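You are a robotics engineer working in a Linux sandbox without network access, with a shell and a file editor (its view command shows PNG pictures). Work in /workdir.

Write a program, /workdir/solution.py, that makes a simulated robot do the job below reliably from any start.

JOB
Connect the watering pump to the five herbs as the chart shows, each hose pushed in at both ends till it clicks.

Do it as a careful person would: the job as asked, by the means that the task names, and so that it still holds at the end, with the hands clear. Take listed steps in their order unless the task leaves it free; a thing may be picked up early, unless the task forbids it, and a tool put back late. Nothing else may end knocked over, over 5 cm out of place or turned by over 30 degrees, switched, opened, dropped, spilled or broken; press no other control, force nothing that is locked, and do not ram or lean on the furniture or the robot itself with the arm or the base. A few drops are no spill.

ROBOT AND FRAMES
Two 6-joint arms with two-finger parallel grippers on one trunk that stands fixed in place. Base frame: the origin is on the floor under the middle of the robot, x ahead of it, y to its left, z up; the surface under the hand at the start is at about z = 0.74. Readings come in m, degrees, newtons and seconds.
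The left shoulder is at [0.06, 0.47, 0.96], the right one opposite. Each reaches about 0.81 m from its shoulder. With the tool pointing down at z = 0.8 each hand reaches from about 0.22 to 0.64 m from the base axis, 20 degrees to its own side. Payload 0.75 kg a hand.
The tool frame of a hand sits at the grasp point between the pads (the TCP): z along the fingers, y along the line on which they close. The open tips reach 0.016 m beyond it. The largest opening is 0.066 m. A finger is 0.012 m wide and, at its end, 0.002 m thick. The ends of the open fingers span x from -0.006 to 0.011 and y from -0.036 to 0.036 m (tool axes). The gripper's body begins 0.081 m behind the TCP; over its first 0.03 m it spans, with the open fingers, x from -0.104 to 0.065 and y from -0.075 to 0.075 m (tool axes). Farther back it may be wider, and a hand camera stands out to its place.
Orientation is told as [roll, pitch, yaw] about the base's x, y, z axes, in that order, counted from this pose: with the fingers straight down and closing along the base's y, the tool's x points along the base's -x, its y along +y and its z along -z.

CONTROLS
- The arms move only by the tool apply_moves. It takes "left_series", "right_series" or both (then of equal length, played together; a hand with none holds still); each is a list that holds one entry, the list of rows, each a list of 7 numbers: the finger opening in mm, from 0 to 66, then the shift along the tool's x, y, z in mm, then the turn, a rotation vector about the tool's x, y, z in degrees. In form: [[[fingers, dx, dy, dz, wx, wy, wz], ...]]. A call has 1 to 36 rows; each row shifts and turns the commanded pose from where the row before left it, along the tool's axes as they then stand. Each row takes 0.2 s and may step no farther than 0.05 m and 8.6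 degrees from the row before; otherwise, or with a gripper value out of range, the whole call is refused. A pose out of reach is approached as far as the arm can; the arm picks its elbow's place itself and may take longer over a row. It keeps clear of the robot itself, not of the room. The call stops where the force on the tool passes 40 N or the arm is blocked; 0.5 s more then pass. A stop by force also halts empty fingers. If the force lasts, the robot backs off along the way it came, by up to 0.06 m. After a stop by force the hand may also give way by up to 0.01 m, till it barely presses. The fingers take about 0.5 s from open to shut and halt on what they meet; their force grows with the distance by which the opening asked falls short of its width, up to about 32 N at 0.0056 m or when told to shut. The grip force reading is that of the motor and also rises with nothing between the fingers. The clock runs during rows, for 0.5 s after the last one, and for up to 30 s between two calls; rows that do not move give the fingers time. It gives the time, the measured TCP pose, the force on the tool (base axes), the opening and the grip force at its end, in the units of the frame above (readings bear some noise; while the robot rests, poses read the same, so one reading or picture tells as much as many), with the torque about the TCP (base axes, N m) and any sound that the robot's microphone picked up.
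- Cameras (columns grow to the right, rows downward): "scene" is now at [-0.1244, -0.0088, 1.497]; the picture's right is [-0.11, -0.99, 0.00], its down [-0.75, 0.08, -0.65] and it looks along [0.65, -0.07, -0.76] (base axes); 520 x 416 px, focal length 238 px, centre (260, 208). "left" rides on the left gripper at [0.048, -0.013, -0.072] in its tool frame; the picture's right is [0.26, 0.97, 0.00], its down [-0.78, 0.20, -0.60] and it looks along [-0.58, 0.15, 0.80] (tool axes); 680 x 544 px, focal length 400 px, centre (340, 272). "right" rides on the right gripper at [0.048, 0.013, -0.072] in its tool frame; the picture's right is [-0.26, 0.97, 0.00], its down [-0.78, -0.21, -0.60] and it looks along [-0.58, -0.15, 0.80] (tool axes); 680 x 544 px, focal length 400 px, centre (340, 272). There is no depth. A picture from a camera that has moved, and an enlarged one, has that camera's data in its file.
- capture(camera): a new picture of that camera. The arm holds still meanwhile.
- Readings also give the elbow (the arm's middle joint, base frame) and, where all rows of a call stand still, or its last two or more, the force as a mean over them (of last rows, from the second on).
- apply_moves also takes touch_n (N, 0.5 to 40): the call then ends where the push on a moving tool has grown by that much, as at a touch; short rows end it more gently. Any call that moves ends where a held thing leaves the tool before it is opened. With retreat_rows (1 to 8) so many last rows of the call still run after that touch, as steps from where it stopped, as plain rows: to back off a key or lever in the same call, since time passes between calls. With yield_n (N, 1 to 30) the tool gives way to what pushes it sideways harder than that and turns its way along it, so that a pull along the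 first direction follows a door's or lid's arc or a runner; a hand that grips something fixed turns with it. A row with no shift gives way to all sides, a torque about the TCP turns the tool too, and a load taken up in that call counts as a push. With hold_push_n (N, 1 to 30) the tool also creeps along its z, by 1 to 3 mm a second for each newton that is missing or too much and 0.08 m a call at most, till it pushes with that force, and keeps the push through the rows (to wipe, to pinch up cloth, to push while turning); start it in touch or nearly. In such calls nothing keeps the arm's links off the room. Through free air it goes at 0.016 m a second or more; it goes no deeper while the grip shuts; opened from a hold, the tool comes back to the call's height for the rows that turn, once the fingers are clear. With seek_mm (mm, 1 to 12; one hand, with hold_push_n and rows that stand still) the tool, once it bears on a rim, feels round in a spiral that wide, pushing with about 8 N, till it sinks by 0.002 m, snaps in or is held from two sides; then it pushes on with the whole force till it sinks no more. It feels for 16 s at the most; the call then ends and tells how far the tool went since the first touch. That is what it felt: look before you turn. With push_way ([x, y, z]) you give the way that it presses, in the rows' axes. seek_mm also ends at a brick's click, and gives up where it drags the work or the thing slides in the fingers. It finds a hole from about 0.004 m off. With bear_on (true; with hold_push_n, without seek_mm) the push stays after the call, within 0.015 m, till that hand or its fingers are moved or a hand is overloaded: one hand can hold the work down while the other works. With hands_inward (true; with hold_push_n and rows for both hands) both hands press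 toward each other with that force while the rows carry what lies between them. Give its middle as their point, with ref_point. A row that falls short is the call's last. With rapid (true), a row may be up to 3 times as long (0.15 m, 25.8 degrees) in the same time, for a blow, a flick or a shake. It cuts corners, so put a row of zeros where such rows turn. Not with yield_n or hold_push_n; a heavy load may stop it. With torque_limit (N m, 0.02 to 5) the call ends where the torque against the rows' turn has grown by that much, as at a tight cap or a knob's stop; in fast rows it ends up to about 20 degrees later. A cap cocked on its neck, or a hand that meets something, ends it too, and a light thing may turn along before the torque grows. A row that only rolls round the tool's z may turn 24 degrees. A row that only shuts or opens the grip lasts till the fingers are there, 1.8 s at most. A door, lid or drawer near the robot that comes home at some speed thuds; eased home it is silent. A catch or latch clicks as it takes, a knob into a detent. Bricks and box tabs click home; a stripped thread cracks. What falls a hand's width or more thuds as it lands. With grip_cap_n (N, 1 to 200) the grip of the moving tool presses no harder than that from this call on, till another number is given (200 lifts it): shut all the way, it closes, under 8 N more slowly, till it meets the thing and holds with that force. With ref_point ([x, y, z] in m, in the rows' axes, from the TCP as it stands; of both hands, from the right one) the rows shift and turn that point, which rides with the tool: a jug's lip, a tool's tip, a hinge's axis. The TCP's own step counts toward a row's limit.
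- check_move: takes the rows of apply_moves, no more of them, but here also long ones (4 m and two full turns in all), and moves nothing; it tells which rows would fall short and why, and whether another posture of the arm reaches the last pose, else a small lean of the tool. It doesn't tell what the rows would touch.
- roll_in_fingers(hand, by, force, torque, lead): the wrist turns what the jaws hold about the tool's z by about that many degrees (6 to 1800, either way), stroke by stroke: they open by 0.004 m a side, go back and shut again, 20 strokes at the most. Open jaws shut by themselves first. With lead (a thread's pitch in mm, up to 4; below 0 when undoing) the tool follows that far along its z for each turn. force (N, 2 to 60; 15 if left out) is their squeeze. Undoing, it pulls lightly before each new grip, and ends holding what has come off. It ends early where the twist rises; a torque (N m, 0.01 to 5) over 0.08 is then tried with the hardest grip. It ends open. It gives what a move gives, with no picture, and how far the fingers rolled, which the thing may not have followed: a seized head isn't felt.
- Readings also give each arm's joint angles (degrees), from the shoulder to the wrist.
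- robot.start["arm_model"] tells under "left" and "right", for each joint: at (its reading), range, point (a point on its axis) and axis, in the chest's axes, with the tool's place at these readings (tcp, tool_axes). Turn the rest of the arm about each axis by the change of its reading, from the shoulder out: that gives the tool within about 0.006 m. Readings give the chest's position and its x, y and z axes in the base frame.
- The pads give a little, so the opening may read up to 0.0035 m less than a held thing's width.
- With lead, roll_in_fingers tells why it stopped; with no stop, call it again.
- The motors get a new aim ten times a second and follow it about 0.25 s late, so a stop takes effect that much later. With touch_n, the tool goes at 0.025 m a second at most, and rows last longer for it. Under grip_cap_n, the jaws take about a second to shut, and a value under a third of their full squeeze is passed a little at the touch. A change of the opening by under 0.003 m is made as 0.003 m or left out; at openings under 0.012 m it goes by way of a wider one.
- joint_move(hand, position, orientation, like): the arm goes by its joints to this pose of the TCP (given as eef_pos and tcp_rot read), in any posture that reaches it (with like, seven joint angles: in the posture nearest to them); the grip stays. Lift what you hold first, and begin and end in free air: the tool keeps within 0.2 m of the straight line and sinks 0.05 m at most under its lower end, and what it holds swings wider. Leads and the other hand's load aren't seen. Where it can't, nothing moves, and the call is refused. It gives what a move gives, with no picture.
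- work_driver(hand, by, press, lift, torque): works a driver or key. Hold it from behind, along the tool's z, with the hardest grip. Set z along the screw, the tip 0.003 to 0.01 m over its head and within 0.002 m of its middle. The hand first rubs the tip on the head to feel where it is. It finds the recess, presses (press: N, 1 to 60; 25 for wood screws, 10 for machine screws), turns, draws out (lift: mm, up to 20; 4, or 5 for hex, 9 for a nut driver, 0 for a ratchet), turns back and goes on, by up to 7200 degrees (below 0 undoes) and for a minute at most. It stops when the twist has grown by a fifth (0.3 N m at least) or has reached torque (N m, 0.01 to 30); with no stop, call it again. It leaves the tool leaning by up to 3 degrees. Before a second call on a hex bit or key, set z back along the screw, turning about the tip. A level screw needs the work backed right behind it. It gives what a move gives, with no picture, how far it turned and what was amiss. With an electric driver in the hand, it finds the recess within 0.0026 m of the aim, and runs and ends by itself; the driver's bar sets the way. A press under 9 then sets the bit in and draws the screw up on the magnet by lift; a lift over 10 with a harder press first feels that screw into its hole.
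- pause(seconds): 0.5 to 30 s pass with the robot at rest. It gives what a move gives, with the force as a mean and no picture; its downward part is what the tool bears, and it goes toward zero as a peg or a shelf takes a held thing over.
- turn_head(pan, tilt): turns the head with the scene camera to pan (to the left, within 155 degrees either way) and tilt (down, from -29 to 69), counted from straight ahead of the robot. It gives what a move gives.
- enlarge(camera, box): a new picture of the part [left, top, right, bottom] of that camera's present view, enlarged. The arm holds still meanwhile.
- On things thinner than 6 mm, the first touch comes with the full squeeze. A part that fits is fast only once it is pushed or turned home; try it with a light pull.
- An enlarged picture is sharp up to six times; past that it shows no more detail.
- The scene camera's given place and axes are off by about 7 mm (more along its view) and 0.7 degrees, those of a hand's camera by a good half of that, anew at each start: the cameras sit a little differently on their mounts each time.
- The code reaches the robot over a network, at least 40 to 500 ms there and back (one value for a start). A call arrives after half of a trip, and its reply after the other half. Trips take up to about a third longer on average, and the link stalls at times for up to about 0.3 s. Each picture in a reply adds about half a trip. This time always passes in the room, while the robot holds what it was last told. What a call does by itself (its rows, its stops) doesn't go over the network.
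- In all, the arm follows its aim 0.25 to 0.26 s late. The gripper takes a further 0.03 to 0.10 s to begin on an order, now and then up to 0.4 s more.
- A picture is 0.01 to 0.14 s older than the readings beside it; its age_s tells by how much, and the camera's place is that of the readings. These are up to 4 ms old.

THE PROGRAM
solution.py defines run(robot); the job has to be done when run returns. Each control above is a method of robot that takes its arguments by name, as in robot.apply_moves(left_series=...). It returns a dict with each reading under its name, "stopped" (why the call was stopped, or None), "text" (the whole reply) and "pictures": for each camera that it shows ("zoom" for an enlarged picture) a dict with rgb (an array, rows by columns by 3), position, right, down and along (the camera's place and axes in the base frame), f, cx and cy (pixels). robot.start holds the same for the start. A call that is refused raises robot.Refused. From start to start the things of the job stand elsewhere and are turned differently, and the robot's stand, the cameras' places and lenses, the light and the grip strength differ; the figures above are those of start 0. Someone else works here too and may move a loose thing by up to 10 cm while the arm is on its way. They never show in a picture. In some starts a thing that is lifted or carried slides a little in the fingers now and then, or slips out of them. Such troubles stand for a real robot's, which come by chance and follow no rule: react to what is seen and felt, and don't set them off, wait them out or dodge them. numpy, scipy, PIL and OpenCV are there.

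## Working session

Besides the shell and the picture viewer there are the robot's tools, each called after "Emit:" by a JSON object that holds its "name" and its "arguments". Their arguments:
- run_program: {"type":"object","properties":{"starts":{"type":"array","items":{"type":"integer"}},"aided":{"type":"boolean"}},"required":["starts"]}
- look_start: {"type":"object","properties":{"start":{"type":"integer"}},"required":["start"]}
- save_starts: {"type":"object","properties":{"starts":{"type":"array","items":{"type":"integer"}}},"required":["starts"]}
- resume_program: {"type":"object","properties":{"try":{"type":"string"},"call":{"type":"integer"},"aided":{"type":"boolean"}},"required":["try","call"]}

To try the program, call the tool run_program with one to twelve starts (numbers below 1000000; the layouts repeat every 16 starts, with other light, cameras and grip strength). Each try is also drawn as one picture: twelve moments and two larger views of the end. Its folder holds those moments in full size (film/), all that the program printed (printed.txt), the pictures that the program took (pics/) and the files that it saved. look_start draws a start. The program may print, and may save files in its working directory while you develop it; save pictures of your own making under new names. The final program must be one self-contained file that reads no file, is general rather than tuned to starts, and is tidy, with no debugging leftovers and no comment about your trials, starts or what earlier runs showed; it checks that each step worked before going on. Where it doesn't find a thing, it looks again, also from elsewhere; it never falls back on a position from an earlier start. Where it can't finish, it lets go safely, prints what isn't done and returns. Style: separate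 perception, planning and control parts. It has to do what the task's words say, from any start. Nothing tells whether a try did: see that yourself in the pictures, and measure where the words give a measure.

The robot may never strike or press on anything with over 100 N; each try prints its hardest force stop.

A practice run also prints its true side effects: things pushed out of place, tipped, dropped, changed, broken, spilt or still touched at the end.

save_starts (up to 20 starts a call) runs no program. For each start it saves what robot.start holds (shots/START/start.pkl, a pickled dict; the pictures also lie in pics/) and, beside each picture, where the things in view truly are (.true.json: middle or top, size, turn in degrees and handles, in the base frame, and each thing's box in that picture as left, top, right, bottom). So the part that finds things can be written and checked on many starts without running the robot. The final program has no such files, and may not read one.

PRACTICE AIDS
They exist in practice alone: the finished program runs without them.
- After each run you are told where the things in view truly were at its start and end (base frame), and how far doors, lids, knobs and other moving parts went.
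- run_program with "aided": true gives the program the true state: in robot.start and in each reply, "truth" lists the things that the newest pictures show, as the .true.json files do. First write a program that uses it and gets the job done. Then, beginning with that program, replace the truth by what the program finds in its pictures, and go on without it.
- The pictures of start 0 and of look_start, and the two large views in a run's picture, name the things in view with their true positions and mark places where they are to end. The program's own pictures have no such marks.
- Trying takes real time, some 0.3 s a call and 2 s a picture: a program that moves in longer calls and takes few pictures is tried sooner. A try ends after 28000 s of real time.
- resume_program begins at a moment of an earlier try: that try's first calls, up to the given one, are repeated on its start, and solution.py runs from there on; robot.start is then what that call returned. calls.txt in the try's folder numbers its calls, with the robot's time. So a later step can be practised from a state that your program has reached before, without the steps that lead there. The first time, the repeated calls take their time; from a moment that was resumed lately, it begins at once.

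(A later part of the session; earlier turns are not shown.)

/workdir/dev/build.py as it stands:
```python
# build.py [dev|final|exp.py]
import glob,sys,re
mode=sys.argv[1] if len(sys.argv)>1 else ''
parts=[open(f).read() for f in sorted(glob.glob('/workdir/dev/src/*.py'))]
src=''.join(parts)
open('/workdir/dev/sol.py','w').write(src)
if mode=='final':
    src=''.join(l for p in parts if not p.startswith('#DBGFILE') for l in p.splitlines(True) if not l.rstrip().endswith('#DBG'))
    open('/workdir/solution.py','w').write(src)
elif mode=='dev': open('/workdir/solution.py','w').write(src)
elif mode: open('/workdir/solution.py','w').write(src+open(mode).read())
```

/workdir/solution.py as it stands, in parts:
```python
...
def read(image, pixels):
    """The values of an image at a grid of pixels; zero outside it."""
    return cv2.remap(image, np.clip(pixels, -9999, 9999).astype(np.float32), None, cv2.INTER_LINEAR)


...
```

```bash
cd /workdir/dev; sed -n 200,520p src/80_job*; cat src/99_dbg*; sed -n 72,96p src/60_plan.py
```

```text
        arm.opening = grasp.opening
        self.travel(arm, grasp.tool(plug.pose).moved(HOVER))
        return arm

    def straddle(self, grasp, plug):
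        """Lower the open fingers round a plug, looking at it on the way; gives the arm."""
        arm = self.hover(grasp, plug)
        for back in (0.024, 0.009):
            view = arm.look()
            pose = refit_plug(view, plug)
            keep("hover", view, colour=plug.colour, plug=plug.pose)  #DBG
            dbg("pick sees", pose and (pose.p - plug.pose.p) * 1000, true_plug(view, plug.colour, (pose or plug.pose).p))  #DBG
            if pose is None:
                raise Setback(f"the {plug.colour} plug does not lie where it lay")
            plug.pose = pose
            self.descend(arm, grasp.tool(plug.pose), back)
        self.descend(arm, grasp.tool(plug.pose), 0.0)
        return arm

    def grab(self, grasp, plug):
        """Close the fingers on a plug; gives the arm."""
        arm = self.straddle(grasp, plug)
        if grasp.roll_deg:
            arm.grip(NEAR_OPENING)
            arm.glide(grasp.tool(plug.pose, 2 * BODY_R))
        arm.grip(0.0)
        place = arm.pose.to_local(plug.pose.p) * [1, 0, 1]
        dbg("grip", arm.width, held_text(Pose(place, grasp.held(plug.pose).R)))  #DBG
        if not grasp.fits(arm.width):
            keep("badgrip", arm.look(), colour=plug.colour)  #DBG
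            raise Setback(f"the fingers did not close on the {plug.colour} plug alone")
        arm.held, arm.clicked = Plug(plug.colour, Pose(place, grasp.held(plug.pose).R), 1.0), False
        return arm

    def release(self, arm):
        arm.held = None
        arm.grip(max(RELEASE_OPENING, arm.width + 0.008) if arm.opening == 0 else arm.opening)
        self.withdraw(arm)

    def below(self, arm):
        """The held plug as it would lie on the table right under the hand."""
        pose = arm.pose @ arm.held.pose
        return Plug(arm.held.colour, lying([*pose.p[:2], TABLE_Z + BODY_R], yaw_of(pose.R[:, 0])), 1.0)

    def lay_down(self, arm, socket, onward):
        """Lay the held plug where it is easy to take on to its socket, or else straight below."""
        plug = self.below(arm)
        tool = resting_place(self.models, self.bench, arm.hand, arm.q, arm.held.pose, plug, socket, onward)
        if tool is None:
            tool = arm.pose.shifted(plug.pose.p + 0.004 * UP - (arm.pose @ arm.held.pose).p)
        self.travel(arm, tool.shifted(0.06 * UP), step=0.025)
        arm.glide(tool.shifted(0.006 * UP), step=0.012)
        arm.glide(tool)
        self.bench.note([self.below(arm)])
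        dbg("laid", (arm.pose @ arm.held.pose).p * 1000)  #DBG
        self.release(arm)

    def tip(self, arm, socket):
        """Where the held plug's tip is, in the axes of a socket."""
        return socket.pose.to_local((arm.pose @ arm.held.pose).to_world(TIP_END * AHEAD))

    def in_hole(self, arm, socket):
        tip = self.tip(arm, socket)
        return arm.clicked or (tip[0] > 0.004 and np.linalg.norm(tip[1:]) < 0.006)

    def line_up(self, arm, socket, roll, offset, rays):
        """Bring the held plug's tip just before a socket; gives the socket as aimed at."""
        middle = fuse_sights(socket.pose.p, rays)
        for gap in APPROACH_GAPS + (0.002, 0.002):
            target = Socket(Pose(middle, socket.pose.R).moved(offset))
            arm.glide(approach(arm.model, target, arm.held.pose, roll, -gap), step=0.012)
            dbg("  glide", self.tip(arm, target) * 1000)  #DBG
            if gap in LOOKING_GAPS:
                view = self.check_hold(arm)
                if not fit_to_push(arm.held.pose):
                    raise Setback(f"the {arm.held.colour} plug has shifted in the fingers")
                sight = sight_socket(view, Pose(middle, socket.pose.R), beside_plug(view, arm.held.pose))
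                if sight is not None:
                    rays.append((view.camera.p, unit(sight - view.camera.p)))
                    middle = fuse_sights(socket.pose.p, rays)
                dbg("sight", None if sight is None else socket.pose.to_local(sight) * 1000, "fused", socket.pose.to_local(middle) * 1000)  #DBG
            if gap <= APPROACH_GAPS[-1] and np.linalg.norm(self.tip(arm, target)[1:]) < 0.0011:
                break
        return target

    def enter(self, arm, target, roll):
        """Feed the plug's tip into the hole; tells whether it went in rather than met the rim."""
        for depth, force in ((0.001, 0), (0.003, 3), (0.005, 7)):
            arm.press(approach(arm.model, target, arm.held.pose, roll, depth), force * target.pose.R[:, 0], target.pose.p)
            tip = self.tip(arm, target)
            dbg("  enter", tip * 1000, arm.reading[arm.hand + "_wrist_force"])  #DBG
            if np.linalg.norm(tip[1:]) > 0.003:
                return arm.clicked
        return arm.clicked or tip[0] > 0.0025

    def push_home(self, arm, target, forces):
        """Push harder and harder till the plug clicks, and let go."""
        inward = target.pose.R[:, 0]
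        home = arm.pose.shifted((SEATED_DEPTH - self.tip(arm, target)[0]) * inward)
        for force in forces:
            if arm.clicked:
                break
            arm.press(home, force * inward, target.pose.p)
            dbg("  push", force, self.tip(arm, target) * 1000, arm.reading[arm.hand + "_wrist_force"])  #DBG
        arm.relax()
        dbg("  relaxed", self.tip(arm, target) * 1000, arm.reading[arm.hand + "_wrist_force"])  #DBG
        self.release(arm)

    def insert(self, arm, socket, roll):
        """Carry the held plug to a socket and push it in."""
        self.travel(arm, approach(arm.model, socket, arm.held.pose, roll, -STANDOFF).shifted(0.045 * UP), step=0.025)
        rays = []
        for offset in ENTRY_OFFSETS_MM:
            target = self.line_up(arm, socket, roll, np.r_[0, offset] / 1000, rays)
            self.visited.add(socket)
            if self.enter(arm, target, roll):
                return self.push_home(arm, target, PUSH_FORCES)
            dbg("RIM")  #DBG
            arm.relax()
            arm.glide(arm.pose.shifted(-0.012 * socket.pose.R[:, 0]))
        raise Setback(f"the {arm.held.colour} plug does not go in")

    def push_again(self, colour, socket, depth):
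        """Take hold of a plug that hangs in its socket and push it home."""
        plug = Plug(colour, socket.plug_pose(depth), 1.0)
        grasp = self.feasible(direct_grasps(self.models, self.bench, plug, socket), plug)
        if grasp is None:
            raise Impasse(f"the {colour} plug in the socket cannot be reached")
        arm = self.grab(grasp, plug)
        self.check_hold(arm)
        self.push_home(arm, socket, SECOND_PUSH_FORCES)

    def pick_up(self, plug, socket, variant):
        """Lift the loose plug that is to go into a socket; gives the arm."""
        colour = plug.colour
        grasp = (self.feasible(direct_grasps(self.models, self.bench, plug, socket), plug)
                 or self.feasible(rough_grasps(self.models, self.bench, plug), plug))
        dbg("PLAN", colour, socket.pose.p * 1000, plug.pose.p * 1000, grasp, "t", self.time)  #DBG
        if grasp is None:
            raise Impasse(f"the {colour} plug cannot be reached")
        if not grasp.lengthwise:
            grasp.along, grasp.depth = GRIP_VARIANTS[variant]
        arm = self.grab(grasp, plug)
        self.bench.loose.remove(plug)
        self.withdraw(arm)
        if not grasp.lengthwise:
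            self.check_hold(arm)
        return arm

    def fetch(self, colour, socket, variant):
        """Take a loose plug to its socket and push it in, or else take it to a better place."""
        arm = self.pick_up(self.locate(colour, socket), socket, variant)
        cost, roll = best_roll(arm.model, self.bench, socket, arm.held.pose)
        dbg("roll %.0f cost %.1f" % (np.degrees(roll), cost))  #DBG
        if np.isfinite(cost) and fit_to_push(arm.held.pose):
            self.insert(arm, socket, roll)
        else:
            self.lay_down(arm, socket, onward=0.8)

    def drag_hose(self, grasp, piece, end):
        arm = self.hover(grasp, piece)
        for back in (0.024, 0.009, 0.0):
            self.descend(arm, grasp.tool(piece.pose), back)
        arm.grip(4 * HOSE_R)
        arm.glide(grasp.tool(piece.pose, 2 * HOSE_R))
        arm.grip(0.0)
        dbg("pinch", arm.width)  #DBG
        if not 0.5 * HOSE_R < arm.width < 2.6 * HOSE_R:
            self.missed.append(piece.pose.p)
            raise Setback(f"the fingers did not close on the {piece.colour} hose alone")
        start, shift = arm.pose, tug_shift(self.bench, piece, end)
        for way in (0.015 * UP, shift + 0.015 * UP, shift + 0.004 * UP):
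            arm.glide(start.shifted(way), step=0.012)
        self.release(arm)

    def draw_out(self, colour, socket):
        """Draw a plug that cannot be taken as it lies toward the open table, by its hose."""
        end = likely_place(self.bench, colour, socket)
        for place in search_places(self.bench, colour, socket)[:9]:
            for view in self.views_of(place, AT_TABLE, 2):
                keep("tug", view, colour=colour)  #DBG
                for piece in pieces_to_tug(self.bench, hose_pieces(view, colour, self.bench.floor), end, self.missed):
                    grasp = self.feasible(hose_grasps(self.models, self.bench, piece), piece)
                    if grasp is not None:
                        dbg("TUG", colour, end * 1000, piece.pose.p * 1000, tug_shift(self.bench, piece, end) * 1000, grasp, self.time)  #DBG
                        return self.drag_hose(grasp, piece, end)
        raise Setback(f"the {colour} hose cannot be reached")

    def free_hand(self, arm, socket, in_place):
        """Bring a hand back to free air, empty. A plug that is in its socket stays there; another is laid down."""
        arm.relax()
        if arm.held and arm.width > BODY_R and not (in_place or self.in_hole(arm, socket)):
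            back = max(0.0, 0.07 - self.bench.front_gap(arm.pose.p))
            arm.glide(arm.pose.shifted(-back * socket.pose.R[:, 0]), step=0.01)
            self.lay_down(arm, socket, onward=0.0)
        elif arm.pose.p[2] < FRONT_TOP or arm.opening < BODY_R:
            if arm.held and not self.in_hole(arm, socket):
                self.bench.note([self.below(arm)])
            self.release(arm)

    def recover(self, socket):
        for hand in set(HANDS) - self.parked:
            for in_place in (False, False, True, True):
                try:
                    self.free_hand(self.arms[hand], socket, in_place)
                    break
                except Setback as setback:
                    print(f"While backing away: {setback}.")
                    dbg("BACKING", setback)  #DBG

    # ------------------------------------------------------------ the whole job

    def plug_in(self, colour, socket, variant):
        """Take the next step toward getting a plug home in a socket."""
        depth = self.depth_in(colour, socket, []) if socket in self.visited else None
        if depth is not None:
            return self.push_again(colour, socket, depth)
        self.visited.discard(socket)
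        self.fetch(colour, socket, variant)

    def put_aside(self, wanted, colour, socket, variant):
        """Lay the plug for a socket on the open table if it is in the way of an end that is wanted first."""
        plug = self.locate(colour, socket)
        if self.bench.in_the_way(plug, *wanted):
            self.lay_down(self.pick_up(plug, socket, variant), socket, onward=0.0)
        self.put_by.add(socket)

    def persist(self, step, colour, socket, done):
        """Repeat a step with the plug for a socket till it is done; if the plug cannot be taken, draw it out."""
        setbacks = 0
        for _ in range(STEPS_IN_A_ROUND):
            for arm in self.arms.values():
                arm.clicked = False
            try:
                if setbacks < len(GRIP_VARIANTS):
                    step(colour, socket, setbacks)
                else:
                    self.draw_out(colour, socket)
                setbacks = 0
            except Setback as setback:
                print(f"Setback: {setback}.")
                dbg("SETBACK", setback)  #DBG
                self.recover(socket)
                setbacks = len(GRIP_VARIANTS) if isinstance(setback, Impasse) else (setbacks + 1) % (len(GRIP_VARIANTS) + 1)
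            if done():
                return True
        return False

    def make_room(self, *wanted):
        """Put aside the plugs that would be hard to take once a hose is joined to a socket."""
        for view in self.views_of(wanted[1].pose.to_world([-0.07, 0, TABLE_Z - SOCKET_Z]), AT_TABLE):
            self.bench.note(plugs_in(view, self.bench))
        for colour, socket in self.bench.open_ends():
            if socket not in self.put_by and self.bench.in_the_way(self.bench.plug_for(colour, socket), *wanted):
                dbg("ASIDE", colour, self.bench.plug_for(colour, socket).pose.p * 1000)  #DBG
                self.persist(partial(self.put_aside, wanted), colour, socket, lambda: socket in self.put_by)
                self.put_by.add(socket)

    def connect(self, colour, socket):
        """Try for a while to get a plug of this colour home in a socket."""
        self.make_room(colour, socket)
        if self.persist(self.plug_in, colour, socket,
                        lambda: socket in self.visited and any(arm.clicked for arm in self.arms.values())):
            self.bench.seated[socket] = colour
            dbg("DONE", colour, "t", self.time)  #DBG
        else:
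            self.rounds[socket] += 1

    def inspect(self):
        """Look whether the plugs that clicked are all still home."""
        views = []
        for socket in sorted(self.bench.seated, key=lambda socket: -socket.pose.p[1]):
            depth = self.depth_in(self.bench.seated[socket], socket, views)
            if depth is None or depth < SEATED_DEPTH - 0.004:
                print(f"The {self.bench.seated.pop(socket)} plug has come out of its socket.")
                self.rounds[socket] += 1
                dbg("CAME OUT")  #DBG

    def pending(self):
        """The open ends that are worth another try; one that keeps failing lets the others go first."""
        ends = [end for end in next_ends(self.bench) if self.rounds[end[1]] < ROUNDS and self.time < TIME_LIMIT]
        return sorted(ends, key=lambda end: self.rounds[end[1]])

    def connect_all(self):
        self.study_chart(self.survey())
        while self.pending():
            self.connect(*self.pending()[0])
            if not self.pending():
                self.inspect()

    def report(self):
        bench = self.bench
        for colour, socket in bench.open_ends():
            where = f"outlet {bench.outlets.index(socket) + 1}" if socket in bench.outlets else "its herb"
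            print(f"Not done: the {colour} hose is not clicked into {where}.")
        if not bench.open_ends():
            print("All five hoses are connected." if bench.chart else "Not done: no hose is connected.")

    def run(self):
        for step in (self.connect_all, *(partial(self.park, hand) for hand in HANDS)):
            try:
                step()
            except Setback as setback:
                print(f"Giving up a step: {setback}.")
                dbg("GIVING UP", setback)  #DBG
        self.report()
        dbg("END", self.time, len(self.bench.open_ends()))  #DBG


def run(robot):
    Job(robot).run()
#DBGFILE


import pickle
np.set_printoptions(precision=1, suppress=True, linewidth=200)
LOG = []
KEPT = [0]


def dbg(*a):
    if not LOG:
        LOG.append(open("out.txt", "w"))
    print(*a, file=LOG[0], flush=True)


def held_text(pose):
    a = pose.R[:, 0]
    return "x %.1f z %.1f tilt %.1f" % (pose.p[0] * 1000, pose.p[2] * 1000, np.degrees(np.arctan2(a[2], -a[0])))


def true_plug(view, colour, near):
    L = [t for t in getattr(view, "truth", None) or [] if t["name"] == colour + " plug"]
    tag = " #%d" % KEPT[0]
    if not L:
        return tag
    t = min(L, key=lambda t: np.linalg.norm(np.array(t["centre"]) - near))
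    return "| truth-est %s tilt %s" % ((np.array(t["centre"]) - near) * 1000, t.get("tilt")) + tag


def keep(kind, view, **more):
    KEPT[0] += 1
    more = {k: (v.p, v.R) if isinstance(v, Pose) else v for k, v in more.items()}
    with open("views.pkl", "ab") as f:
        pickle.dump(dict(n=KEPT[0], kind=kind, hand=view.model.hand, q=view.q, f=view.f, centre=view.centre, error=view.model.error,
                         rgb=cv2.imencode(".jpg", view.rgb, [cv2.IMWRITE_JPEG_QUALITY, 98, cv2.IMWRITE_JPEG_SAMPLING_FACTOR, cv2.IMWRITE_JPEG_SAMPLING_FACTOR_444])[1],
                         camera=(view.camera.p, view.camera.R), tool=(view.tool.p, view.tool.R), width=view.opening, truth=getattr(view, "truth", None), **more), f)


def odd(control, reply):
    if control == "check_move":
        return
    for line in reply["text"].splitlines():
        if line.startswith("heard"):
            dbg("SOUND", reply.get("time"), line)
        elif not line.startswith(("time", "left", "right", "chest", "head pan", "stops so far", "stopped in")) and control == "apply_moves":
            dbg("ODD", reply.get("time"), line[:300])
            local = socket.pose.to_local(places)
            gaps.append(np.hypot(np.maximum(-local[..., 0], 0), np.maximum(np.abs(local[..., 1]) - socket.margin, 0)))
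        return np.min(gaps, axis=0)

    def floor(self, places):
        """Whether a plug could lie at each place."""
        return (places[..., 0] > PLATFORM_X) & (self.front_gap(places) > 0.002)

    def note(self, plugs):
        """Take in plugs that were just seen; each replaces the nearest one that is too many or too close."""
        for plug in sorted(plugs, key=lambda plug: plug.quality):
            alike = sorted((other for other in self.loose if other.colour == plug.colour),
                           key=lambda other: np.linalg.norm(other.pose.p - plug.pose.p))
            count = len(alike) + list(self.seated.values()).count(plug.colour)
            if alike and (count >= 2 or np.linalg.norm(alike[0].pose.p - plug.pose.p) < 0.04):
                self.loose.remove(alike[0])
            elif count >= 2:
                continue
            self.loose.append(plug)

    def plug_for(self, colour, socket):
        """The loose plug for a socket; of two, the left one goes to the left socket."""
        side = np.sign(socket.pose.p[1] - self.mate(colour, socket).pose.p[1])
        return max((plug for plug in self.loose if plug.colour == colour),
                   key=lambda plug: side * plug.pose.p[1], default=None)
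```

```bash
cd /workdir/dev; python build.py dev; python -c "
import ast;ast.parse(open('/workdir/solution.py').read())"; cat an.py; ls /workdir/runs | tail -3
```

```text
# anomalies only: an.py RUNPREFIX
import sys,subprocess,glob,re,os
for d in sorted(glob.glob('/workdir/runs/'+sys.argv[1]+'*'),key=lambda d:int(d.split('start')[1])):
    if not os.path.exists(d+'/out.txt'): continue
    L=subprocess.run(['python','lg.py',os.path.basename(d)],capture_output=True,text=True).stdout.splitlines()
    F=[int(m.group(1)) for l in L for m in [re.search(r' p (\d+) \[',l)] if m]
    print('==',os.path.basename(d),'forces',F,'relays',sum(' laid ' in l for l in L),[l[l.index('END'):] for l in L if 'END' in l])
    for l in L:
        if re.search(r'SETBACK|RIM|ODD|BACKING|GIVING|CAME|pop|(L ){5}',l):
            l=re.sub(r'(L ){4,}',lambda m:'L*%d '%(len(m.group(0))//2),l)
            l=re.sub(r'grip (\S+) x \S+ z \S+ tilt \S+ ',r'w\1 ',l); l=re.sub(r'stopped: stopped in row \d+ \(\w+ hand\):','',l)
            print('  ',l[:270])
031_start12
031_start13
031_start15
```

Emit:
{"name": "run_program", "arguments": {"starts": [28,24,30,31,29,17,27,26], "aided": true}}

```text
start 28: the program ran to its end; ended at 1590 s after 930 calls; force stops 0; side effects: none; picture: runs/032_start28/film.png
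truly, at the start (base frame, m): red hose middle [0.452, -0.023, 0.743]; red plug middle [0.449, 0.256, 0.748], turned 18.0 degrees; red plug middle [0.453, -0.301, 0.748], turned 33.0 degrees; blue plug middle [0.254, -0.448, 0.748], turned 35.0 degrees; yellow hose middle [0.266, 0.052, 0.743]; yellow plug middle [0.314, -0.222, 0.748], turned 33.0 degrees; black hose middle [0.364, 0.018, 0.744]; black plug middle [0.319, 0.293, 0.748], turned 22.0 degrees; black plug middle [0.416, -0.255, 0.748], turned -80.0 degrees; green hose middle [0.397, -0.151, 0.744]; green plug middle [0.427, 0.114, 0.748], turned -31.0 degrees; green plug middle [0.319, -0.414, 0.748], turned 19.0 degrees
truly, at the end (base frame, m): red hose middle [0.353, -0.097, 0.755]; red plug middle [0.468, 0.072, 0.78], turned 50.0 degrees; red plug middle [0.468, -0.195, 0.78], turned 132.0 degrees; blue hose middle [0.334, 0.161, 0.758]; blue plug middle [0.468, 0.295, 0.78], turned 90.0 degrees; blue plug middle [0.468, 0.036, 0.78], turned -91.0 degrees; yellow hose middle [0.363, -0.197, 0.762]; yellow plug middle [0.468, 0.0, 0.78], turned -90.0 degrees; yellow plug middle [0.468, -0.395, 0.78], turned -90.0 degrees; black hose middle [0.333, 0.073, 0.755]; black plug middle [0.469, 0.195, 0.78], turned 62.0 degrees; black plug middle [0.468, -0.036, 0.78], turned 97.0 degrees; green hose middle [0.391, -0.159, 0.758]; green plug middle [0.468, -0.072, 0.78], turned 90.0 degrees
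Setback: the blue plug cannot be reached.
Setback: no loose blue plug is in sight.
Setback: the fingers did not close on the blue hose alone.
Setback: no loose blue plug is in sight.
Setback: the fingers did not close on the blue hose alone.
Setback: no loose blue plug is in sight.
Setback: no loose blue plug is in sight.
Setback: the blue plug cannot be reached.
All five hoses are connected.

start 24: the program ran to its end; ended at 211 s after 116 calls; force stops 0; side effects: none; picture: runs/032_start24/film.png
truly, at the start (base frame, m): red hose middle [0.397, -0.017, 0.743]; red plug middle [0.435, 0.259, 0.748], turned 13.0 degrees; red plug middle [0.358, -0.292, 0.748], turned 19.0 degrees; blue hose middle [0.276, -0.127, 0.743]; blue plug middle [0.33, -0.4, 0.748], turned 49.0 degrees; yellow hose middle [0.378, 0.074, 0.743]; yellow plug middle [0.435, 0.346, 0.748], turned 4.0 degrees; yellow plug middle [0.32, -0.199, 0.748], turned 10.0 degrees; black hose middle [0.432, -0.123, 0.743]; black plug middle [0.465, 0.154, 0.748], turned 12.0 degrees; black plug middle [0.4, -0.4, 0.748], turned 10.0 degrees; green hose middle [0.323, 0.022, 0.744]; green plug middle [0.384, 0.294, 0.748], turned 5.0 degrees; green plug middle [0.262, -0.249, 0.748], turned -102.0 degrees
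truly, at the end (base frame, m): red hose middle [0.397, -0.017, 0.743]; red plug middle [0.435, 0.259, 0.748], turned 13.0 degrees; red plug middle [0.358, -0.292, 0.748], turned 19.0 degrees; blue hose middle [0.276, -0.127, 0.743]; blue plug middle [0.222, 0.146, 0.748], turned 31.0 degrees; blue plug middle [0.33, -0.4, 0.748], turned 49.0 degrees; yellow hose middle [0.378, 0.074, 0.743]; yellow plug middle [0.435, 0.346, 0.748], turned 4.0 degrees; yellow plug middle [0.32, -0.199, 0.748], turned 10.0 degrees; black hose middle [0.432, -0.123, 0.743]; black plug middle [0.465, 0.154, 0.748], turned 12.0 degrees; black plug middle [0.4, -0.4, 0.748], turned 10.0 degrees; green hose middle [0.323, 0.022, 0.744]; green plug middle [0.384, 0.294, 0.748], turned 5.0 degrees
Giving up a step: the left hand cannot reach there.
Not done: no hose is connected.

start 30: the program ran to its end; ended at 965 s after 698 calls; force stops 0; side effects: none; picture: runs/032_start30/film.png
truly, at the start (base frame, m): red hose middle [0.428, 0.075, 0.747]; red plug middle [0.475, 0.349, 0.748], turned 174.0 degrees; red plug middle [0.387, -0.2, 0.748], turned -8.0 degrees; blue hose middle [0.306, -0.096, 0.743]; blue plug middle [0.338, 0.181, 0.748], turned 8.0 degrees; blue plug middle [0.274, -0.373, 0.748], turned 26.0 degrees; yellow hose middle [0.441, 0.078, 0.744]; yellow plug middle [0.432, 0.352, 0.748], turned 171.0 degrees; yellow plug middle [0.483, -0.196, 0.748], turned 1.0 degrees; black hose middle [0.406, 0.007, 0.743]; black plug middle [0.376, 0.282, 0.748], turned 28.0 degrees; black plug middle [0.448, -0.266, 0.748], turned 18.0 degrees; green hose middle [0.448, -0.008, 0.744]; green plug middle [0.496, 0.262, 0.748], turned 21.0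 degrees; green plug middle [0.397, -0.28, 0.748], turned 152.0 degrees
truly, at the end (base frame, m): red hose middle [0.398, -0.044, 0.758]; red plug middle [0.518, 0.122, 0.78], turned 83.0 degrees; red plug middle [0.518, -0.145, 0.78], turned -141.0 degrees; blue hose middle [0.385, 0.212, 0.758]; blue plug middle [0.518, 0.086, 0.78], turned -65.0 degrees; yellow hose middle [0.427, -0.133, 0.758]; yellow plug middle [0.518, 0.05, 0.78], turned 91.0 degrees; yellow plug middle [0.518, -0.345, 0.78], turned 90.0 degrees; black hose middle [0.382, 0.122, 0.757]; black plug middle [0.518, 0.245, 0.78], turned 92.0 degrees; black plug middle [0.518, 0.014, 0.78], turned -91.0 degrees; green hose middle [0.452, -0.119, 0.762]; green plug middle [0.518, -0.022, 0.78], turned -92.0 degrees; green plug middle [0.517, -0.244, 0.78], turned -120.0 degrees
All five hoses are connected.

start 31: the program ran to its end; ended at 3683 s after 2621 calls; force stops 23, the hardest at 50 N; side effects: none; picture: runs/032_start31/film.png
truly, at the start (base frame, m): red hose middle [0.446, 0.029, 0.743]; red plug middle [0.455, 0.307, 0.748], turned 37.0 degrees; red plug middle [0.452, -0.25, 0.748], turned 58.0 degrees; blue hose middle [0.282, 0.055, 0.743]; blue plug middle [0.337, 0.328, 0.748], turned 2.0 degrees; blue plug middle [0.223, -0.217, 0.748], turned 169.0 degrees; yellow hose middle [0.373, -0.065, 0.743]; yellow plug middle [0.322, 0.205, 0.751], turned 169.0 degrees; yellow plug middle [0.436, -0.33, 0.748], turned 7.0 degrees; black hose middle [0.396, -0.098, 0.744]; black plug middle [0.417, 0.179, 0.748], turned 111.0 degrees; black plug middle [0.375, -0.375, 0.748], turned -2.0 degrees; green hose middle [0.222, -0.062, 0.743];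 green plug middle [0.199, 0.216, 0.748], turned 22.0 degrees; green plug middle [0.245, -0.339, 0.748], turned 22.0 degrees
truly, at the end (base frame, m): red hose middle [0.304, -0.039, 0.758]; red plug middle [0.468, 0.072, 0.78], turned 64.0 degrees; red plug middle [0.31, -0.172, 0.753], turned -137.0 degrees; blue hose middle [0.364, 0.114, 0.76]; blue plug middle [0.468, 0.295, 0.78], turned -89.0 degrees; blue plug middle [0.467, 0.035, 0.78], turned -89.0 degrees; yellow hose middle [0.374, -0.176, 0.757]; yellow plug middle [0.468, 0.0, 0.78], turned 84.0 degrees; yellow plug middle [0.468, -0.395, 0.78], turned 90.0 degrees; black hose middle [0.376, 0.011, 0.768]; black plug middle [0.467, 0.195, 0.78], turned -90.0 degrees; black plug middle [0.468, -0.036, 0.78], turned -90.0 degrees; green hose middle [0.233, -0.073, 0.715]; green plug middle [0.468, -0.072, 0.78], turned -90.0 degrees
the right arm stopped: stopped in row 3 (right hand): the force on the tool passed its limit at 50 N (the readings are from after the stop); the commanded pose is now the measured one.
While backing away: the right arm stopped: stopped in row 3 (right hand): the force on the tool passed its limit at 48 N (the readings are from after the stop); the commanded pose is now the measured one.
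While backing away: the right arm stopped: stopped in row 3 (right hand): the force on the tool passed its limit at 48 N (the readings are from after the stop); the commanded pose is now the measured one.
While backing away: the right arm stopped: stopped in row 3 (right hand): the force on the tool passed its limit at 48 N (the readings are from after the stop); the commanded pose is now the measured one.
While backing away: the right arm stopped: stopped in row 3 (right hand): the force on the tool passed its limit at 49 N (the readings are from after the stop); the commanded pose is now the measured one.
Setback: the right arm stopped: stopped in row 3 (right hand): the force on the tool passed its limit at 45 N (the readings are from after the stop); the commanded pose is now the measured one.
Setback: no loose green plug is in sight.
Setback: the fingers did not close on the green hose alone.
Setback: no loose green plug is in sight.
Setback: the fingers did not close on the green hose alone.
Setback: no loose green plug is in sight.
Setback: the fingers did not close on the green hose alone.
Setback: no loose green plug is in sight.
Setback: the green plug cannot be reached.
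Setback: the fingers did not close on the green hose alone.
Setback: the green plug cannot be reached.
Setback: the fingers did not close on the green hose alone.
Setback: the green plug cannot be reached.
Setback: the right arm stopped: stopped in row 3 (right hand): the held thing left the tool; the commanded pose is now the measured one.
Setback: the green plug cannot be reached.
Setback: no loose green plug is in sight.
Setback: the fingers did not close on the green hose alone.
Setback: the green plug cannot be reached.
Setback: the fingers did not close on the green hose alone.
Setback: no loose green plug is in sight.
Setback: the green hose cannot be reached.
Setback: no loose green plug is in sight.
The black plug has come out of its socket.
The red plug has come out of its socket.
Not done: the red hose is not clicked into its herb.
Not done: the green hose is not clicked into its herb.

start 29: the program ran to its end; ended at 941 s after 602 calls; force stops 0; side effects: none; picture: runs/032_start29/film.png
truly, at the start (base frame, m): red hose middle [0.327, -0.022, 0.743]; red plug middle [0.28, 0.252, 0.748], turned 38.0 degrees; red plug middle [0.371, -0.298, 0.748], turned 44.0 degrees; blue plug middle [0.197, 0.09, 0.748], turned 16.0 degrees; yellow hose middle [0.292, -0.219, 0.744]; yellow plug middle [0.223, 0.039, 0.748], turned -48.0 degrees; yellow plug middle [0.288, -0.495, 0.748], turned 42.0 degrees; black hose middle [0.404, -0.161, 0.743]; black plug middle [0.428, 0.116, 0.748], turned 14.0 degrees; black plug middle [0.379, -0.439, 0.748], turned 11.0 degrees; green hose middle [0.301, -0.064, 0.744]; green plug middle [0.391, 0.196, 0.748], turned 140.0 degrees; green plug middle [0.269, -0.331, 0.748], turned 34.0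 degrees
truly, at the end (base frame, m): red hose middle [0.338, -0.148, 0.756]; red plug middle [0.468, -0.028, 0.78], turned -89.0 degrees; red plug middle [0.468, -0.295, 0.78], turned 97.0 degrees; blue hose middle [0.333, 0.062, 0.758]; blue plug middle [0.468, 0.195, 0.78], turned -43.0 degrees; blue plug middle [0.468, -0.064, 0.78], turned -90.0 degrees; yellow hose middle [0.365, -0.298, 0.759]; yellow plug middle [0.468, -0.1, 0.78], turned -91.0 degrees; yellow plug middle [0.468, -0.495, 0.78], turned -90.0 degrees; black hose middle [0.342, -0.049, 0.756]; black plug middle [0.468, 0.095, 0.78], turned -74.0 degrees; black plug middle [0.467, -0.136, 0.78], turned 167.0 degrees; green hose middle [0.345, -0.29, 0.756]; green plug middle [0.468, -0.172, 0.78], turned -90.0 degrees; green plug middle [0.468, -0.395, 0.78], turned -97.0 degrees
Setback: the black plug cannot be reached.
Setback: the black plug has shifted in the fingers.
All five hoses are connected.

start 17: the program ran to its end; ended at 899 s after 704 calls; force stops 3, the hardest at 40 N; side effects: none; picture: runs/032_start17/film.png
truly, at the start (base frame, m): red hose middle [0.396, -0.034, 0.744]; red plug middle [0.394, 0.244, 0.748], turned -88.0 degrees; red plug middle [0.398, -0.313, 0.748], turned 37.0 degrees; blue hose middle [0.281, -0.124, 0.745]; blue plug middle [0.395, 0.116, 0.753], turned 72.0 degrees; blue plug middle [0.251, -0.396, 0.748], turned 38.0 degrees; yellow hose middle [0.385, 0.077, 0.743]; yellow plug middle [0.418, 0.353, 0.748], turned 18.0 degrees; yellow plug middle [0.352, -0.2, 0.748], turned 15.0 degrees; black hose middle [0.458, -0.017, 0.743]; black plug middle [0.455, 0.262, 0.748], turned 19.0 degrees; black plug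 middle [0.462, -0.295, 0.748], turned 17.0 degrees; green hose middle [0.285, 0.072, 0.743]; green plug middle [0.262, 0.349, 0.748], turned 47.0 degrees; green plug middle [0.307, -0.206, 0.748], turned 38.0 degrees
truly, at the end (base frame, m): red hose middle [0.428, -0.062, 0.754]; red plug middle [0.518, 0.122, 0.78], turned 91.0 degrees; blue hose middle [0.423, 0.154, 0.761]; blue plug middle [0.518, 0.086, 0.78], turned -90.0 degrees; yellow hose middle [0.431, -0.127, 0.753]; yellow plug middle [0.518, 0.049, 0.78], turned -79.0 degrees; yellow plug middle [0.518, -0.344, 0.78], turned 89.0 degrees; black hose middle [0.432, 0.063, 0.759]; black plug middle [0.518, 0.245, 0.78], turned -87.0 degrees; black plug middle [0.518, 0.014, 0.78], turned 95.0 degrees; green hose middle [0.391, -0.1, 0.758]; green plug middle [0.518, -0.022, 0.78], turned -91.0 degrees
Setback: the right arm stopped: stopped in row 3 (right hand): the force on the tool passed its limit at 40 N (the readings are from after the stop); the commanded pose is now the measured one.
Setback: the left arm stopped: stopped in row 3 (left hand): the force on the tool passed its limit at 40 N (the readings are from after the stop); the commanded pose is now the measured one.
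Setback: the right arm stopped: stopped in row 3 (right hand): the force on the tool passed its limit at 40 N (the readings are from after the stop); the commanded pose is now the measured one.
Setback: the left hand does not get down there.
All five hoses are connected.

start 27: the program ran to its end; ended at 711 s after 511 calls; force stops 0; side effects: none; picture: runs/032_start27/film.png
truly, at the start (base frame, m): red hose middle [0.384, -0.062, 0.743]; red plug middle [0.432, 0.212, 0.748], turned 13.0 degrees; red plug middle [0.345, -0.337, 0.748], turned 26.0 degrees; blue hose middle [0.33, 0.1, 0.743]; blue plug middle [0.322, 0.379, 0.748], turned 15.0 degrees; blue plug middle [0.332, -0.178, 0.748], turned 43.0 degrees; yellow hose middle [0.312, -0.071, 0.744]; yellow plug middle [0.358, 0.202, 0.748], turned -109.0 degrees; yellow plug middle [0.291, -0.349, 0.748], turned 32.0 degrees; black hose middle [0.37, 0.098, 0.744]; black plug middle [0.369, 0.376, 0.748], turned 33.0 degrees; black plug middle [0.386, -0.179, 0.748], turned -79.0 degrees; green hose middle [0.269, 0.037, 0.743]; green plug middle [0.256, 0.315, 0.748], turned 21.0 degrees
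truly, at the end (base frame, m): red hose middle [0.337, -0.005, 0.755]; red plug middle [0.468, 0.122, 0.78], turned 89.0 degrees; red plug middle [0.468, -0.145, 0.78], turned -142.0 degrees; blue hose middle [0.338, 0.199, 0.764]; blue plug middle [0.468, 0.345, 0.78], turned -89.0 degrees; blue plug middle [0.468, 0.085, 0.78], turned -87.0 degrees; yellow hose middle [0.418, -0.107, 0.78]; yellow plug middle [0.468, 0.05, 0.78], turned -2.0 degrees; yellow plug middle [0.468, -0.345, 0.78], turned 89.0 degrees; black hose middle [0.348, 0.161, 0.762]; black plug middle [0.468, 0.245, 0.78], turned 86.0 degrees; black plug middle [0.468, 0.014, 0.78], turned -90.0 degrees; green hose middle [0.33, -0.132, 0.759]; green plug middle [0.468, -0.022, 0.78], turned -92.0 degrees
All five hoses are connected.

start 26: the program ran to its end; ended at 823 s after 569 calls; force stops 0; side effects: none; picture: runs/032_start26/film.png
truly, at the start (base frame, m): red hose middle [0.396, 0.092, 0.743]; red plug middle [0.342, 0.363, 0.748], turned 28.0 degrees; red plug middle [0.455, -0.175, 0.748], turned 14.0 degrees; blue hose middle [0.313, -0.111, 0.743]; blue plug middle [0.277, 0.162, 0.748], turned 48.0 degrees; blue plug middle [0.31, -0.389, 0.748], turned 39.0 degrees; yellow hose middle [0.406, -0.154, 0.744]; yellow plug middle [0.461, 0.117, 0.748], turned -11.0 degrees; yellow plug middle [0.36, -0.427, 0.748], turned 52.0 degrees; black hose middle [0.35, 0.017, 0.743]; black plug middle [0.311, 0.293, 0.748], turned 43.0 degrees; black plug middle [0.397, -0.257, 0.748], turned -74.0 degrees; green hose middle [0.256, -0.047, 0.743]; green plug middle [0.253, 0.231, 0.748], turned 19.0 degrees; green plug middle [0.259, -0.326, 0.748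], turned 17.0 degrees
truly, at the end (base frame, m): red hose middle [0.377, -0.048, 0.756]; red plug middle [0.468, 0.072, 0.78], turned -51.0 degrees; red plug middle [0.468, -0.195, 0.78], turned -22.0 degrees; blue hose middle [0.334, 0.156, 0.759]; blue plug middle [0.468, 0.295, 0.78], turned -91.0 degrees; blue plug middle [0.468, 0.036, 0.78], turned -92.0 degrees; yellow hose middle [0.365, -0.195, 0.757]; yellow plug middle [0.468, 0.0, 0.78], turned 87.0 degrees; yellow plug middle [0.467, -0.395, 0.78], turned 90.0 degrees; black hose middle [0.331, 0.078, 0.757]; black plug middle [0.468, 0.195, 0.78], turned -39.0 degrees; black plug middle [0.468, -0.036, 0.78], turned -105.0 degrees; green hose middle [0.329, -0.178, 0.76]; green plug middle [0.468, -0.072, 0.78], turned -91.0 degrees; green plug middle [0.468, -0.295, 0.781], turned -89.0 degrees
All five hoses are connected.
```

```bash
cd /workdir/dev; cat /workdir/runs/032_start24/out.txt | head -20; python an.py 032 | cut -c1-260 | head -90
```

```text
slack [0.23, 1.45, 0.82, 0.53, 0.16, 0.17]
slack [0.34, 1.2, 0.91, 0.42, 0.47, 0.55]
calibration 0.45 sockets 5 4
slack [0.15, 1.61, 0.19, 0.63, 0.63, -0.4]
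slack [0.48, 1.67, 0.9, 0.14, -0.04, 0.79]
calibration 0.49 sockets 5 7
GIVING UP the left hand cannot reach there
END 211.1 0
== 032_start17 forces [20, 32, 23, 11, 20, 16, 16, 11, 23, 16, 16, 16, 20] relays 1 ['END 899.0 0']
   L PLAN t104.6 black y12 (465,-296) r 27/10 0 w0.0154 roll 16 cost 2.7 e[5 0.3 -0.5] p 20 [7.3 1.1 -2] STOP right [511.4 8.8 791.4] [-3.7, -4.2, 0.5] 0.0149 h(2.4 13.4 27.5 q0.37 #7) SETBACK the right arm  the force on the tool passed its limit at 40 N (the 
   IS black [-5.5 1 0] q 0.82 IS black [-6 1 0] q 0.77 IS black [-5.5 1 0] q 0.71 w0.0158 IS black [-3.5 0 0] q 0.87 IS black [-3 1 0] q 0.80 IS black [-3 0 0] q 0.78 w0.0155 p 32 [7.3 -0.8 -0.2] STOP left [512.9 14.7 789.8] [-1.2, 1.9, 0.8] 0.0154 h(2.1 8.9 2
   L PLAN t388.9 yellow y48 (419,350) l 27/0 0 w0.0147 roll -8 cost 0.2 RIM e[4.9 -0.3 0] S433.7 snap p 20 [11.6 -0.4 -0.2] h(3.9 10.9 27.6 q0.27 #46) DONE yellow t 440.6
   L PLAN t599.9 green y-24 (264,347) l 27/0 0 w0.0147 roll -16 cost 3.8 RIM e[2.8 -0.3 -0.2] S650.7 snap p 23 [12 -0.5 0.2] h(4.8 11.1 27.7 q0.35 #73) DONE green t 657.3
   L PLAN t716.4 blue y84 (253,-401) r 25/-12 0 w0.0157 roll 32 cost 10.2 e[3.4 1.1 -0.7] p 16 [6.7 2.2 -2.4] STOP right [512.9 77.9 789.9] [-3.7, -3.3, 5.5] 0.0149 h(4.4 13.3 25.7 q0.25 #85) SETBACK the right arm  the force on the tool passed its limit at 40 
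   L PLAN t799.0 blue y343 (283,208) l 0/0 180  SETBACK the left hand does not get down there
== 032_start24 forces [] relays 0 ['END 211.1 0']
    GIVING UP the left hand cannot reach there
== 032_start26 forces [16, 20, 20, 20, 23, 11, 11, 11, 23, 16] relays 2 ['END 823.3 0']
== 032_start27 forces [23, 23, 20, 20, 16, 16, 16, 11, 20, 23] relays 1 ['END 711.1 0']
   L PLAN t360.7 yellow y51 (342,189) l 27/0 0 w0.0148 roll 0 cost 0.0 RIM e[6 0 -0.4] S411.2 snap p 16 [13 0.7 -0.4] h(1.8 14.9 27.5 q0.29 #38) DONE yellow t 418.7
== 032_start28 forces [20, 16, 16, 16, 16, 20, 23, 16, 26, 11] relays 4 ['END 1589.7 0']
   L*5 PLAN t824.1 blue y297 (186,185) None  SETBACK the blue plug cannot be reached
   L*19  SETBACK no loose blue plug is in sight
    SETBACK the fingers did not close on the blue hose alone
   L*19  SETBACK no loose blue plug is in sight
    SETBACK the fingers did not close on the blue hose alone
   L*19  SETBACK no loose blue plug is in sight
   L*35  SETBACK no loose blue plug is in sight
   L*7 PLAN t1436.1 blue y297 (184,10) None checks1  SETBACK the blue plug cannot be reached
== 032_start29 forces [11, 16, 11, 16, 16, 11, 20, 16, 16, 20] relays 5 ['END 941.1 0']
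   L L PLAN t164.6 black y88 (473,219) None  SETBACK the black plug cannot be reached
   L PLAN t244.3 black y88 (357,132) l 27/0 0 w0.0154 roll 0 cost 0.8 h(7.2 6.6 23.9 q0.29 #18) SETBACK the black plug has shifted in the fingers
== 032_start30 forces [20, 16, 16, 16, 20, 20, 20, 26, 20, 20] relays 10 ['END 965.3 0']
   L PLAN t412.7 yellow y52 (430,405) l 27/0 0 w0.0146 roll -8 cost 0.2 RIM e[5.2 0.2 -0.5] S463.4 snap p 20 [12.1 0.9 -0] h(3.1 11.3 27.6 q0.28 #44) DONE yellow t 470.7
== 032_start31 forces [23, 29, 16, 16, 11, 20, 26, 29, 26, 11, 20, 11] relays 29 ['END 3682.7 2']
   L PLAN t478.7 black y-37 (340,-359) r 27/0 0 w0.0147 roll 0 cost 0.0 RIM e[7.4 0.1 -0.4] S525.4 snap p 11 [13.2 -0 -0.2] h(3.3 10.7 27.4 q0.46 #53) DONE black t 532.4
   L PLAN t542.3 black y193 (418,239) l 27/-18 0 w0.0158 roll 0 cost 0.0 RIM e[4.9 0.6 -0.5] S596.0 snap p 20 [13.6 0.9 -0.9] h(2.2 15.9 26.5 q0.27 #61) DONE black t 603.0
   L PLAN t614.2 blue y34 (220,-217) r 27/-18 0 w0.0158 roll 16 cost 3.0 e[6.2 -0 -0.8] p 26 [8.9 0.4 -2] STOP right [455.4 31.8 791.3] [1.0, 0.1, 2.4] 0.0148 h(1.9 13.6 29.4 q0.33 #67) SETBACK the right arm  the force on the tool passed its limit at 40 N (the
   IS blue [-2.5 0 0] q 0.75 IS blue [-2.5 -1 0] q 0.68 IS blue [-3 0 0] q 0.79  SETBACK the left hand does not get down there
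   IS blue [-5 0 0] q 0.80 IS blue [-5 0 0] q 0.72 IS blue [-5.5 0 0] q 0.75 w0.0167  SETBACK the fingers did not close on the blue plug alone
   STOP left [453.9 34.5 788.9] [-1.0, 0.3, 1.3] 0.0183  BACKING the left arm  the force on the tool passed its limit at 40 N (the readings are from 
   IS blue [-4 1 0] q 0.58 IS blue [-3 1 0] q 0.66 IS blue [-1 1 0] q 0.51 w0.0155 p 29 [10 0.1 -1.6] STOP left [462.4 37 790] [-0.5, 0.1, 1.8] 0.0148 h(5.0 8.1 31.0 q0.18 #85) SETBACK the left arm  the force on the tool passed its limit at 40 N (the readings 
   L PLAN t881.3 green y-297 (419,-69) r 12/12 180 w0.0141 STOP right [363.2 -141.2 768.1] [4.5, 7.5, -1.0] 0.0141 h(10.1 2.0 165.1 q0.23 #100) SETBACK the right arm  the force on the tool passed its limit at 40 N (the readings are fro
   STOP right [361.3 -142 770] [3.3, 6.4, -0.5] 0.0141  BACKING the right arm  the force on the tool passed its limit at 40 N (the readings are fro
   S906.4 pop  laid [331.3 -168.6 757.5]
   STOP right [358.2 -175 854.3] [2.7, 0.8, -4.6] 0.0659  SETBACK the right arm  the force on the tool passed its limit at 43 N (the readings are fro
   STOP right [365.9 -194.2 870.5] [3.5, 1.9, -11.8] 0.0659  SETBACK the right arm  the force on the tool passed its limit at 46 N (the readings are fro
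   S929.6 pop  TUG green [331.3 -168.6 748] [326 -6 748] [-4.4 48.8 0] Grasp(hand='right', tilt_deg=12, roll_deg=0, yaw_deg=0, along=0.0, depth=0
   L*11 PLAN t1002.4 green y-73 (269,-100) r 12/0 0 w0.0148 roll 0 cost 2.0 h(4.2 12.6 13.9 q0.28 #115) laid [306.1 -99.5 749.5]
   L*10 PLAN t1059.2 green y-73 (296,-98) r 27/0 0 w0.0148 roll 0 cost 1.8 h(8.5 9.2 39.5 q0.30 #128) laid [305.9 -102 749.6]
   L*10 PLAN t1119.9 green y-73 (282,-101) r 22/0 0 w0.0153 roll 0 cost 0.7 e[5.5 0.6 0.1] IS green [0 0 0] q 0.96 w0.0147 S1180.1 snap p 20 [12.9 -1.3 -0.4] h(2.7 10.1 27.9 q0.39 #147) DONE green t 1187.0
   L*18  SETBACK no loose green plug is in sight
   L*18  SETBACK no loose green plug is in sight
   STOP right [348 -135.3 792.3] [1.9, 7.9, -2.3] 0.0056  SETBACK the right arm  the force on the tool passed its limit at 45 N (the readings are fro
   STOP right [337.3 -133.1 817.9] [-0.7, 5.6, 0.8] 0.0056  BACKING the right arm  the force on the tool passed its limit at 40 N (the readings are fro
   STOP right [330.8 -130.9 827.1] [2.5, 8.9, -1.7] 0.0057  BACKING the right arm  the force on the tool passed its limit at 40 N (the readings are fro
   STOP right [324.8 -129.2 838.2] [3.7, 9.3, -2.7] 0.0057  BACKING the right arm  the force on the tool passed its limit at 40 N (the readings are fro
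   STOP right [321 -127.4 848.7] [2.9, 8.9, -2.6] 0.0056  BACKING the right arm  the force on the tool passed its limit at 40 N (the readings are fro
   STOP right [317.7 -121.5 884] [5.5, 10.9, -4.1] 0.0048  SETBACK the right arm  the force on the tool passed its limit at 48 N (the readings are fro
   STOP right [314.3 -121 882.9] [5.4, 11.5, -4.0] 0.0048  BACKING the right arm  the force on the tool passed its limit at 44 N (the readings are fro
   STOP right [311.9 -120.5 885.1] [5.2, 12.0, -4.6] 0.0048  BACKING the right arm  the force on the tool passed its limit at 46 N (the readings are fro
   STOP right [309.9 -119.5 886.6] [5.2, 12.7, -4.5] 0.0048  BACKING the right arm  the force on the tool passed its limit at 46 N (the readings are fro
   STOP right [308.4 -118.5 889.1] [6.9, 11.4, -5.2] 0.0048  BACKING the right arm  the force on the tool passed its limit at 50 N (the readings are fro
   STOP right [309.6 -116.6 902.6] [7.2, 13.0, -7.6] 0.0048  SETBACK the right arm  the force on the tool passed its limit at 50 N (the readings are fro
   STOP right [309.8 -117.9 899.1] [6.3, 13.4, -6.6] 0.0048  BACKING the right arm  the force on the tool passed its limit at 48 N (the readings are fro
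   STOP right [309.2 -118.6 897.2] [6.4, 12.4, -6.4] 0.0048  BACKING the right arm  the force on the tool passed its limit at 48 N (the readings are fro
   STOP right [308.8 -119.1 896] [6.0, 13.2, -6.4] 0.0048  BACKING the right arm  the force on the tool passed its limit at 48 N (the readings are fro
   STOP right [307.9 -119.3 895.2] [6.5, 13.5, -6.5] 0.0048  BACKING the right arm  the force on the tool passed its limit at 49 N (the readings are fro
   STOP right [304.7 -129.9 901.6] [-2.6, -3.0, -0.2] 0.0024  SETBACK the right arm  the force on the tool passed its limit at 45 N (the readings are fro
   L*33  SETBACK no loose green plug is in sight
    SETBACK the fingers did not close on the green hose alone
   L*33  SETBACK no loose green plug is in sight
    SETBACK the fingers did not close on the green hose alone
   L*33  SETBACK no loose green plug is in sight
    SETBACK the fingers did not close on the green hose alone
   L*33  SETBACK no loose green plug is in sight
   L*15 PLAN t2000.9 green y-297 (667,104) None  SETBACK the green plug cannot be reached
    SETBACK the fingers did not close on the green hose alone
   L*6 PLAN t2077.3 green y-297 (663,109) None  SETBACK the green plug cannot be reached
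    SETBACK the fingers did not close on the green hose alone
   L*6 PLAN t2140.8 green y-297 (667,106) None  SETBACK the green plug cannot be reached
   STOP right [345.4 -86.7 771.7] [-0.3, 0.2, -0.7] 0.0  SETBACK the right arm  the held thing left the tool; the commanded pose is now the measured
   L*6 PLAN t2215.0 green y-297 (663,106) None  SETBACK the green plug cannot be reached
   L*60  SETBACK no loose green plug is in sight
    SETBACK the fingers did not close on the green hose alone
   L*7 PLAN t2498.3 green y-297 (668,104) None  SETBACK the green plug cannot be reached
    SETBACK the fingers did not close on the green hose alone
   L*60  SETBACK no loose green plug is in sight
    SETBACK the green hose cannot be reached
   L*60  SETBACK no loose green plug is in sight
   IS blue [1.5 -1 0] q 0.84 IS black [-0.5 -1 0] q 0.44 IS red [-0.5 0 0] q 0.97 IS blue [0 -1 0] q 0.75 IS yellow [-0.5 0 0] q 0.82 IS black [-2.5 1 0] q 0.01 IS black [1.5 3 0] q 0.02 IS black [-0.5 -2 0] q 0.01 IS black [4 -3 0] q 0.02  CAME OUT
   IS green [1 0 0] q 0.90 IS red [3.5 -1 0] q 0.01 IS red [3 0 0] q 0.00 IS red [-6 -1 0] q 0.00  CAME OUT
```

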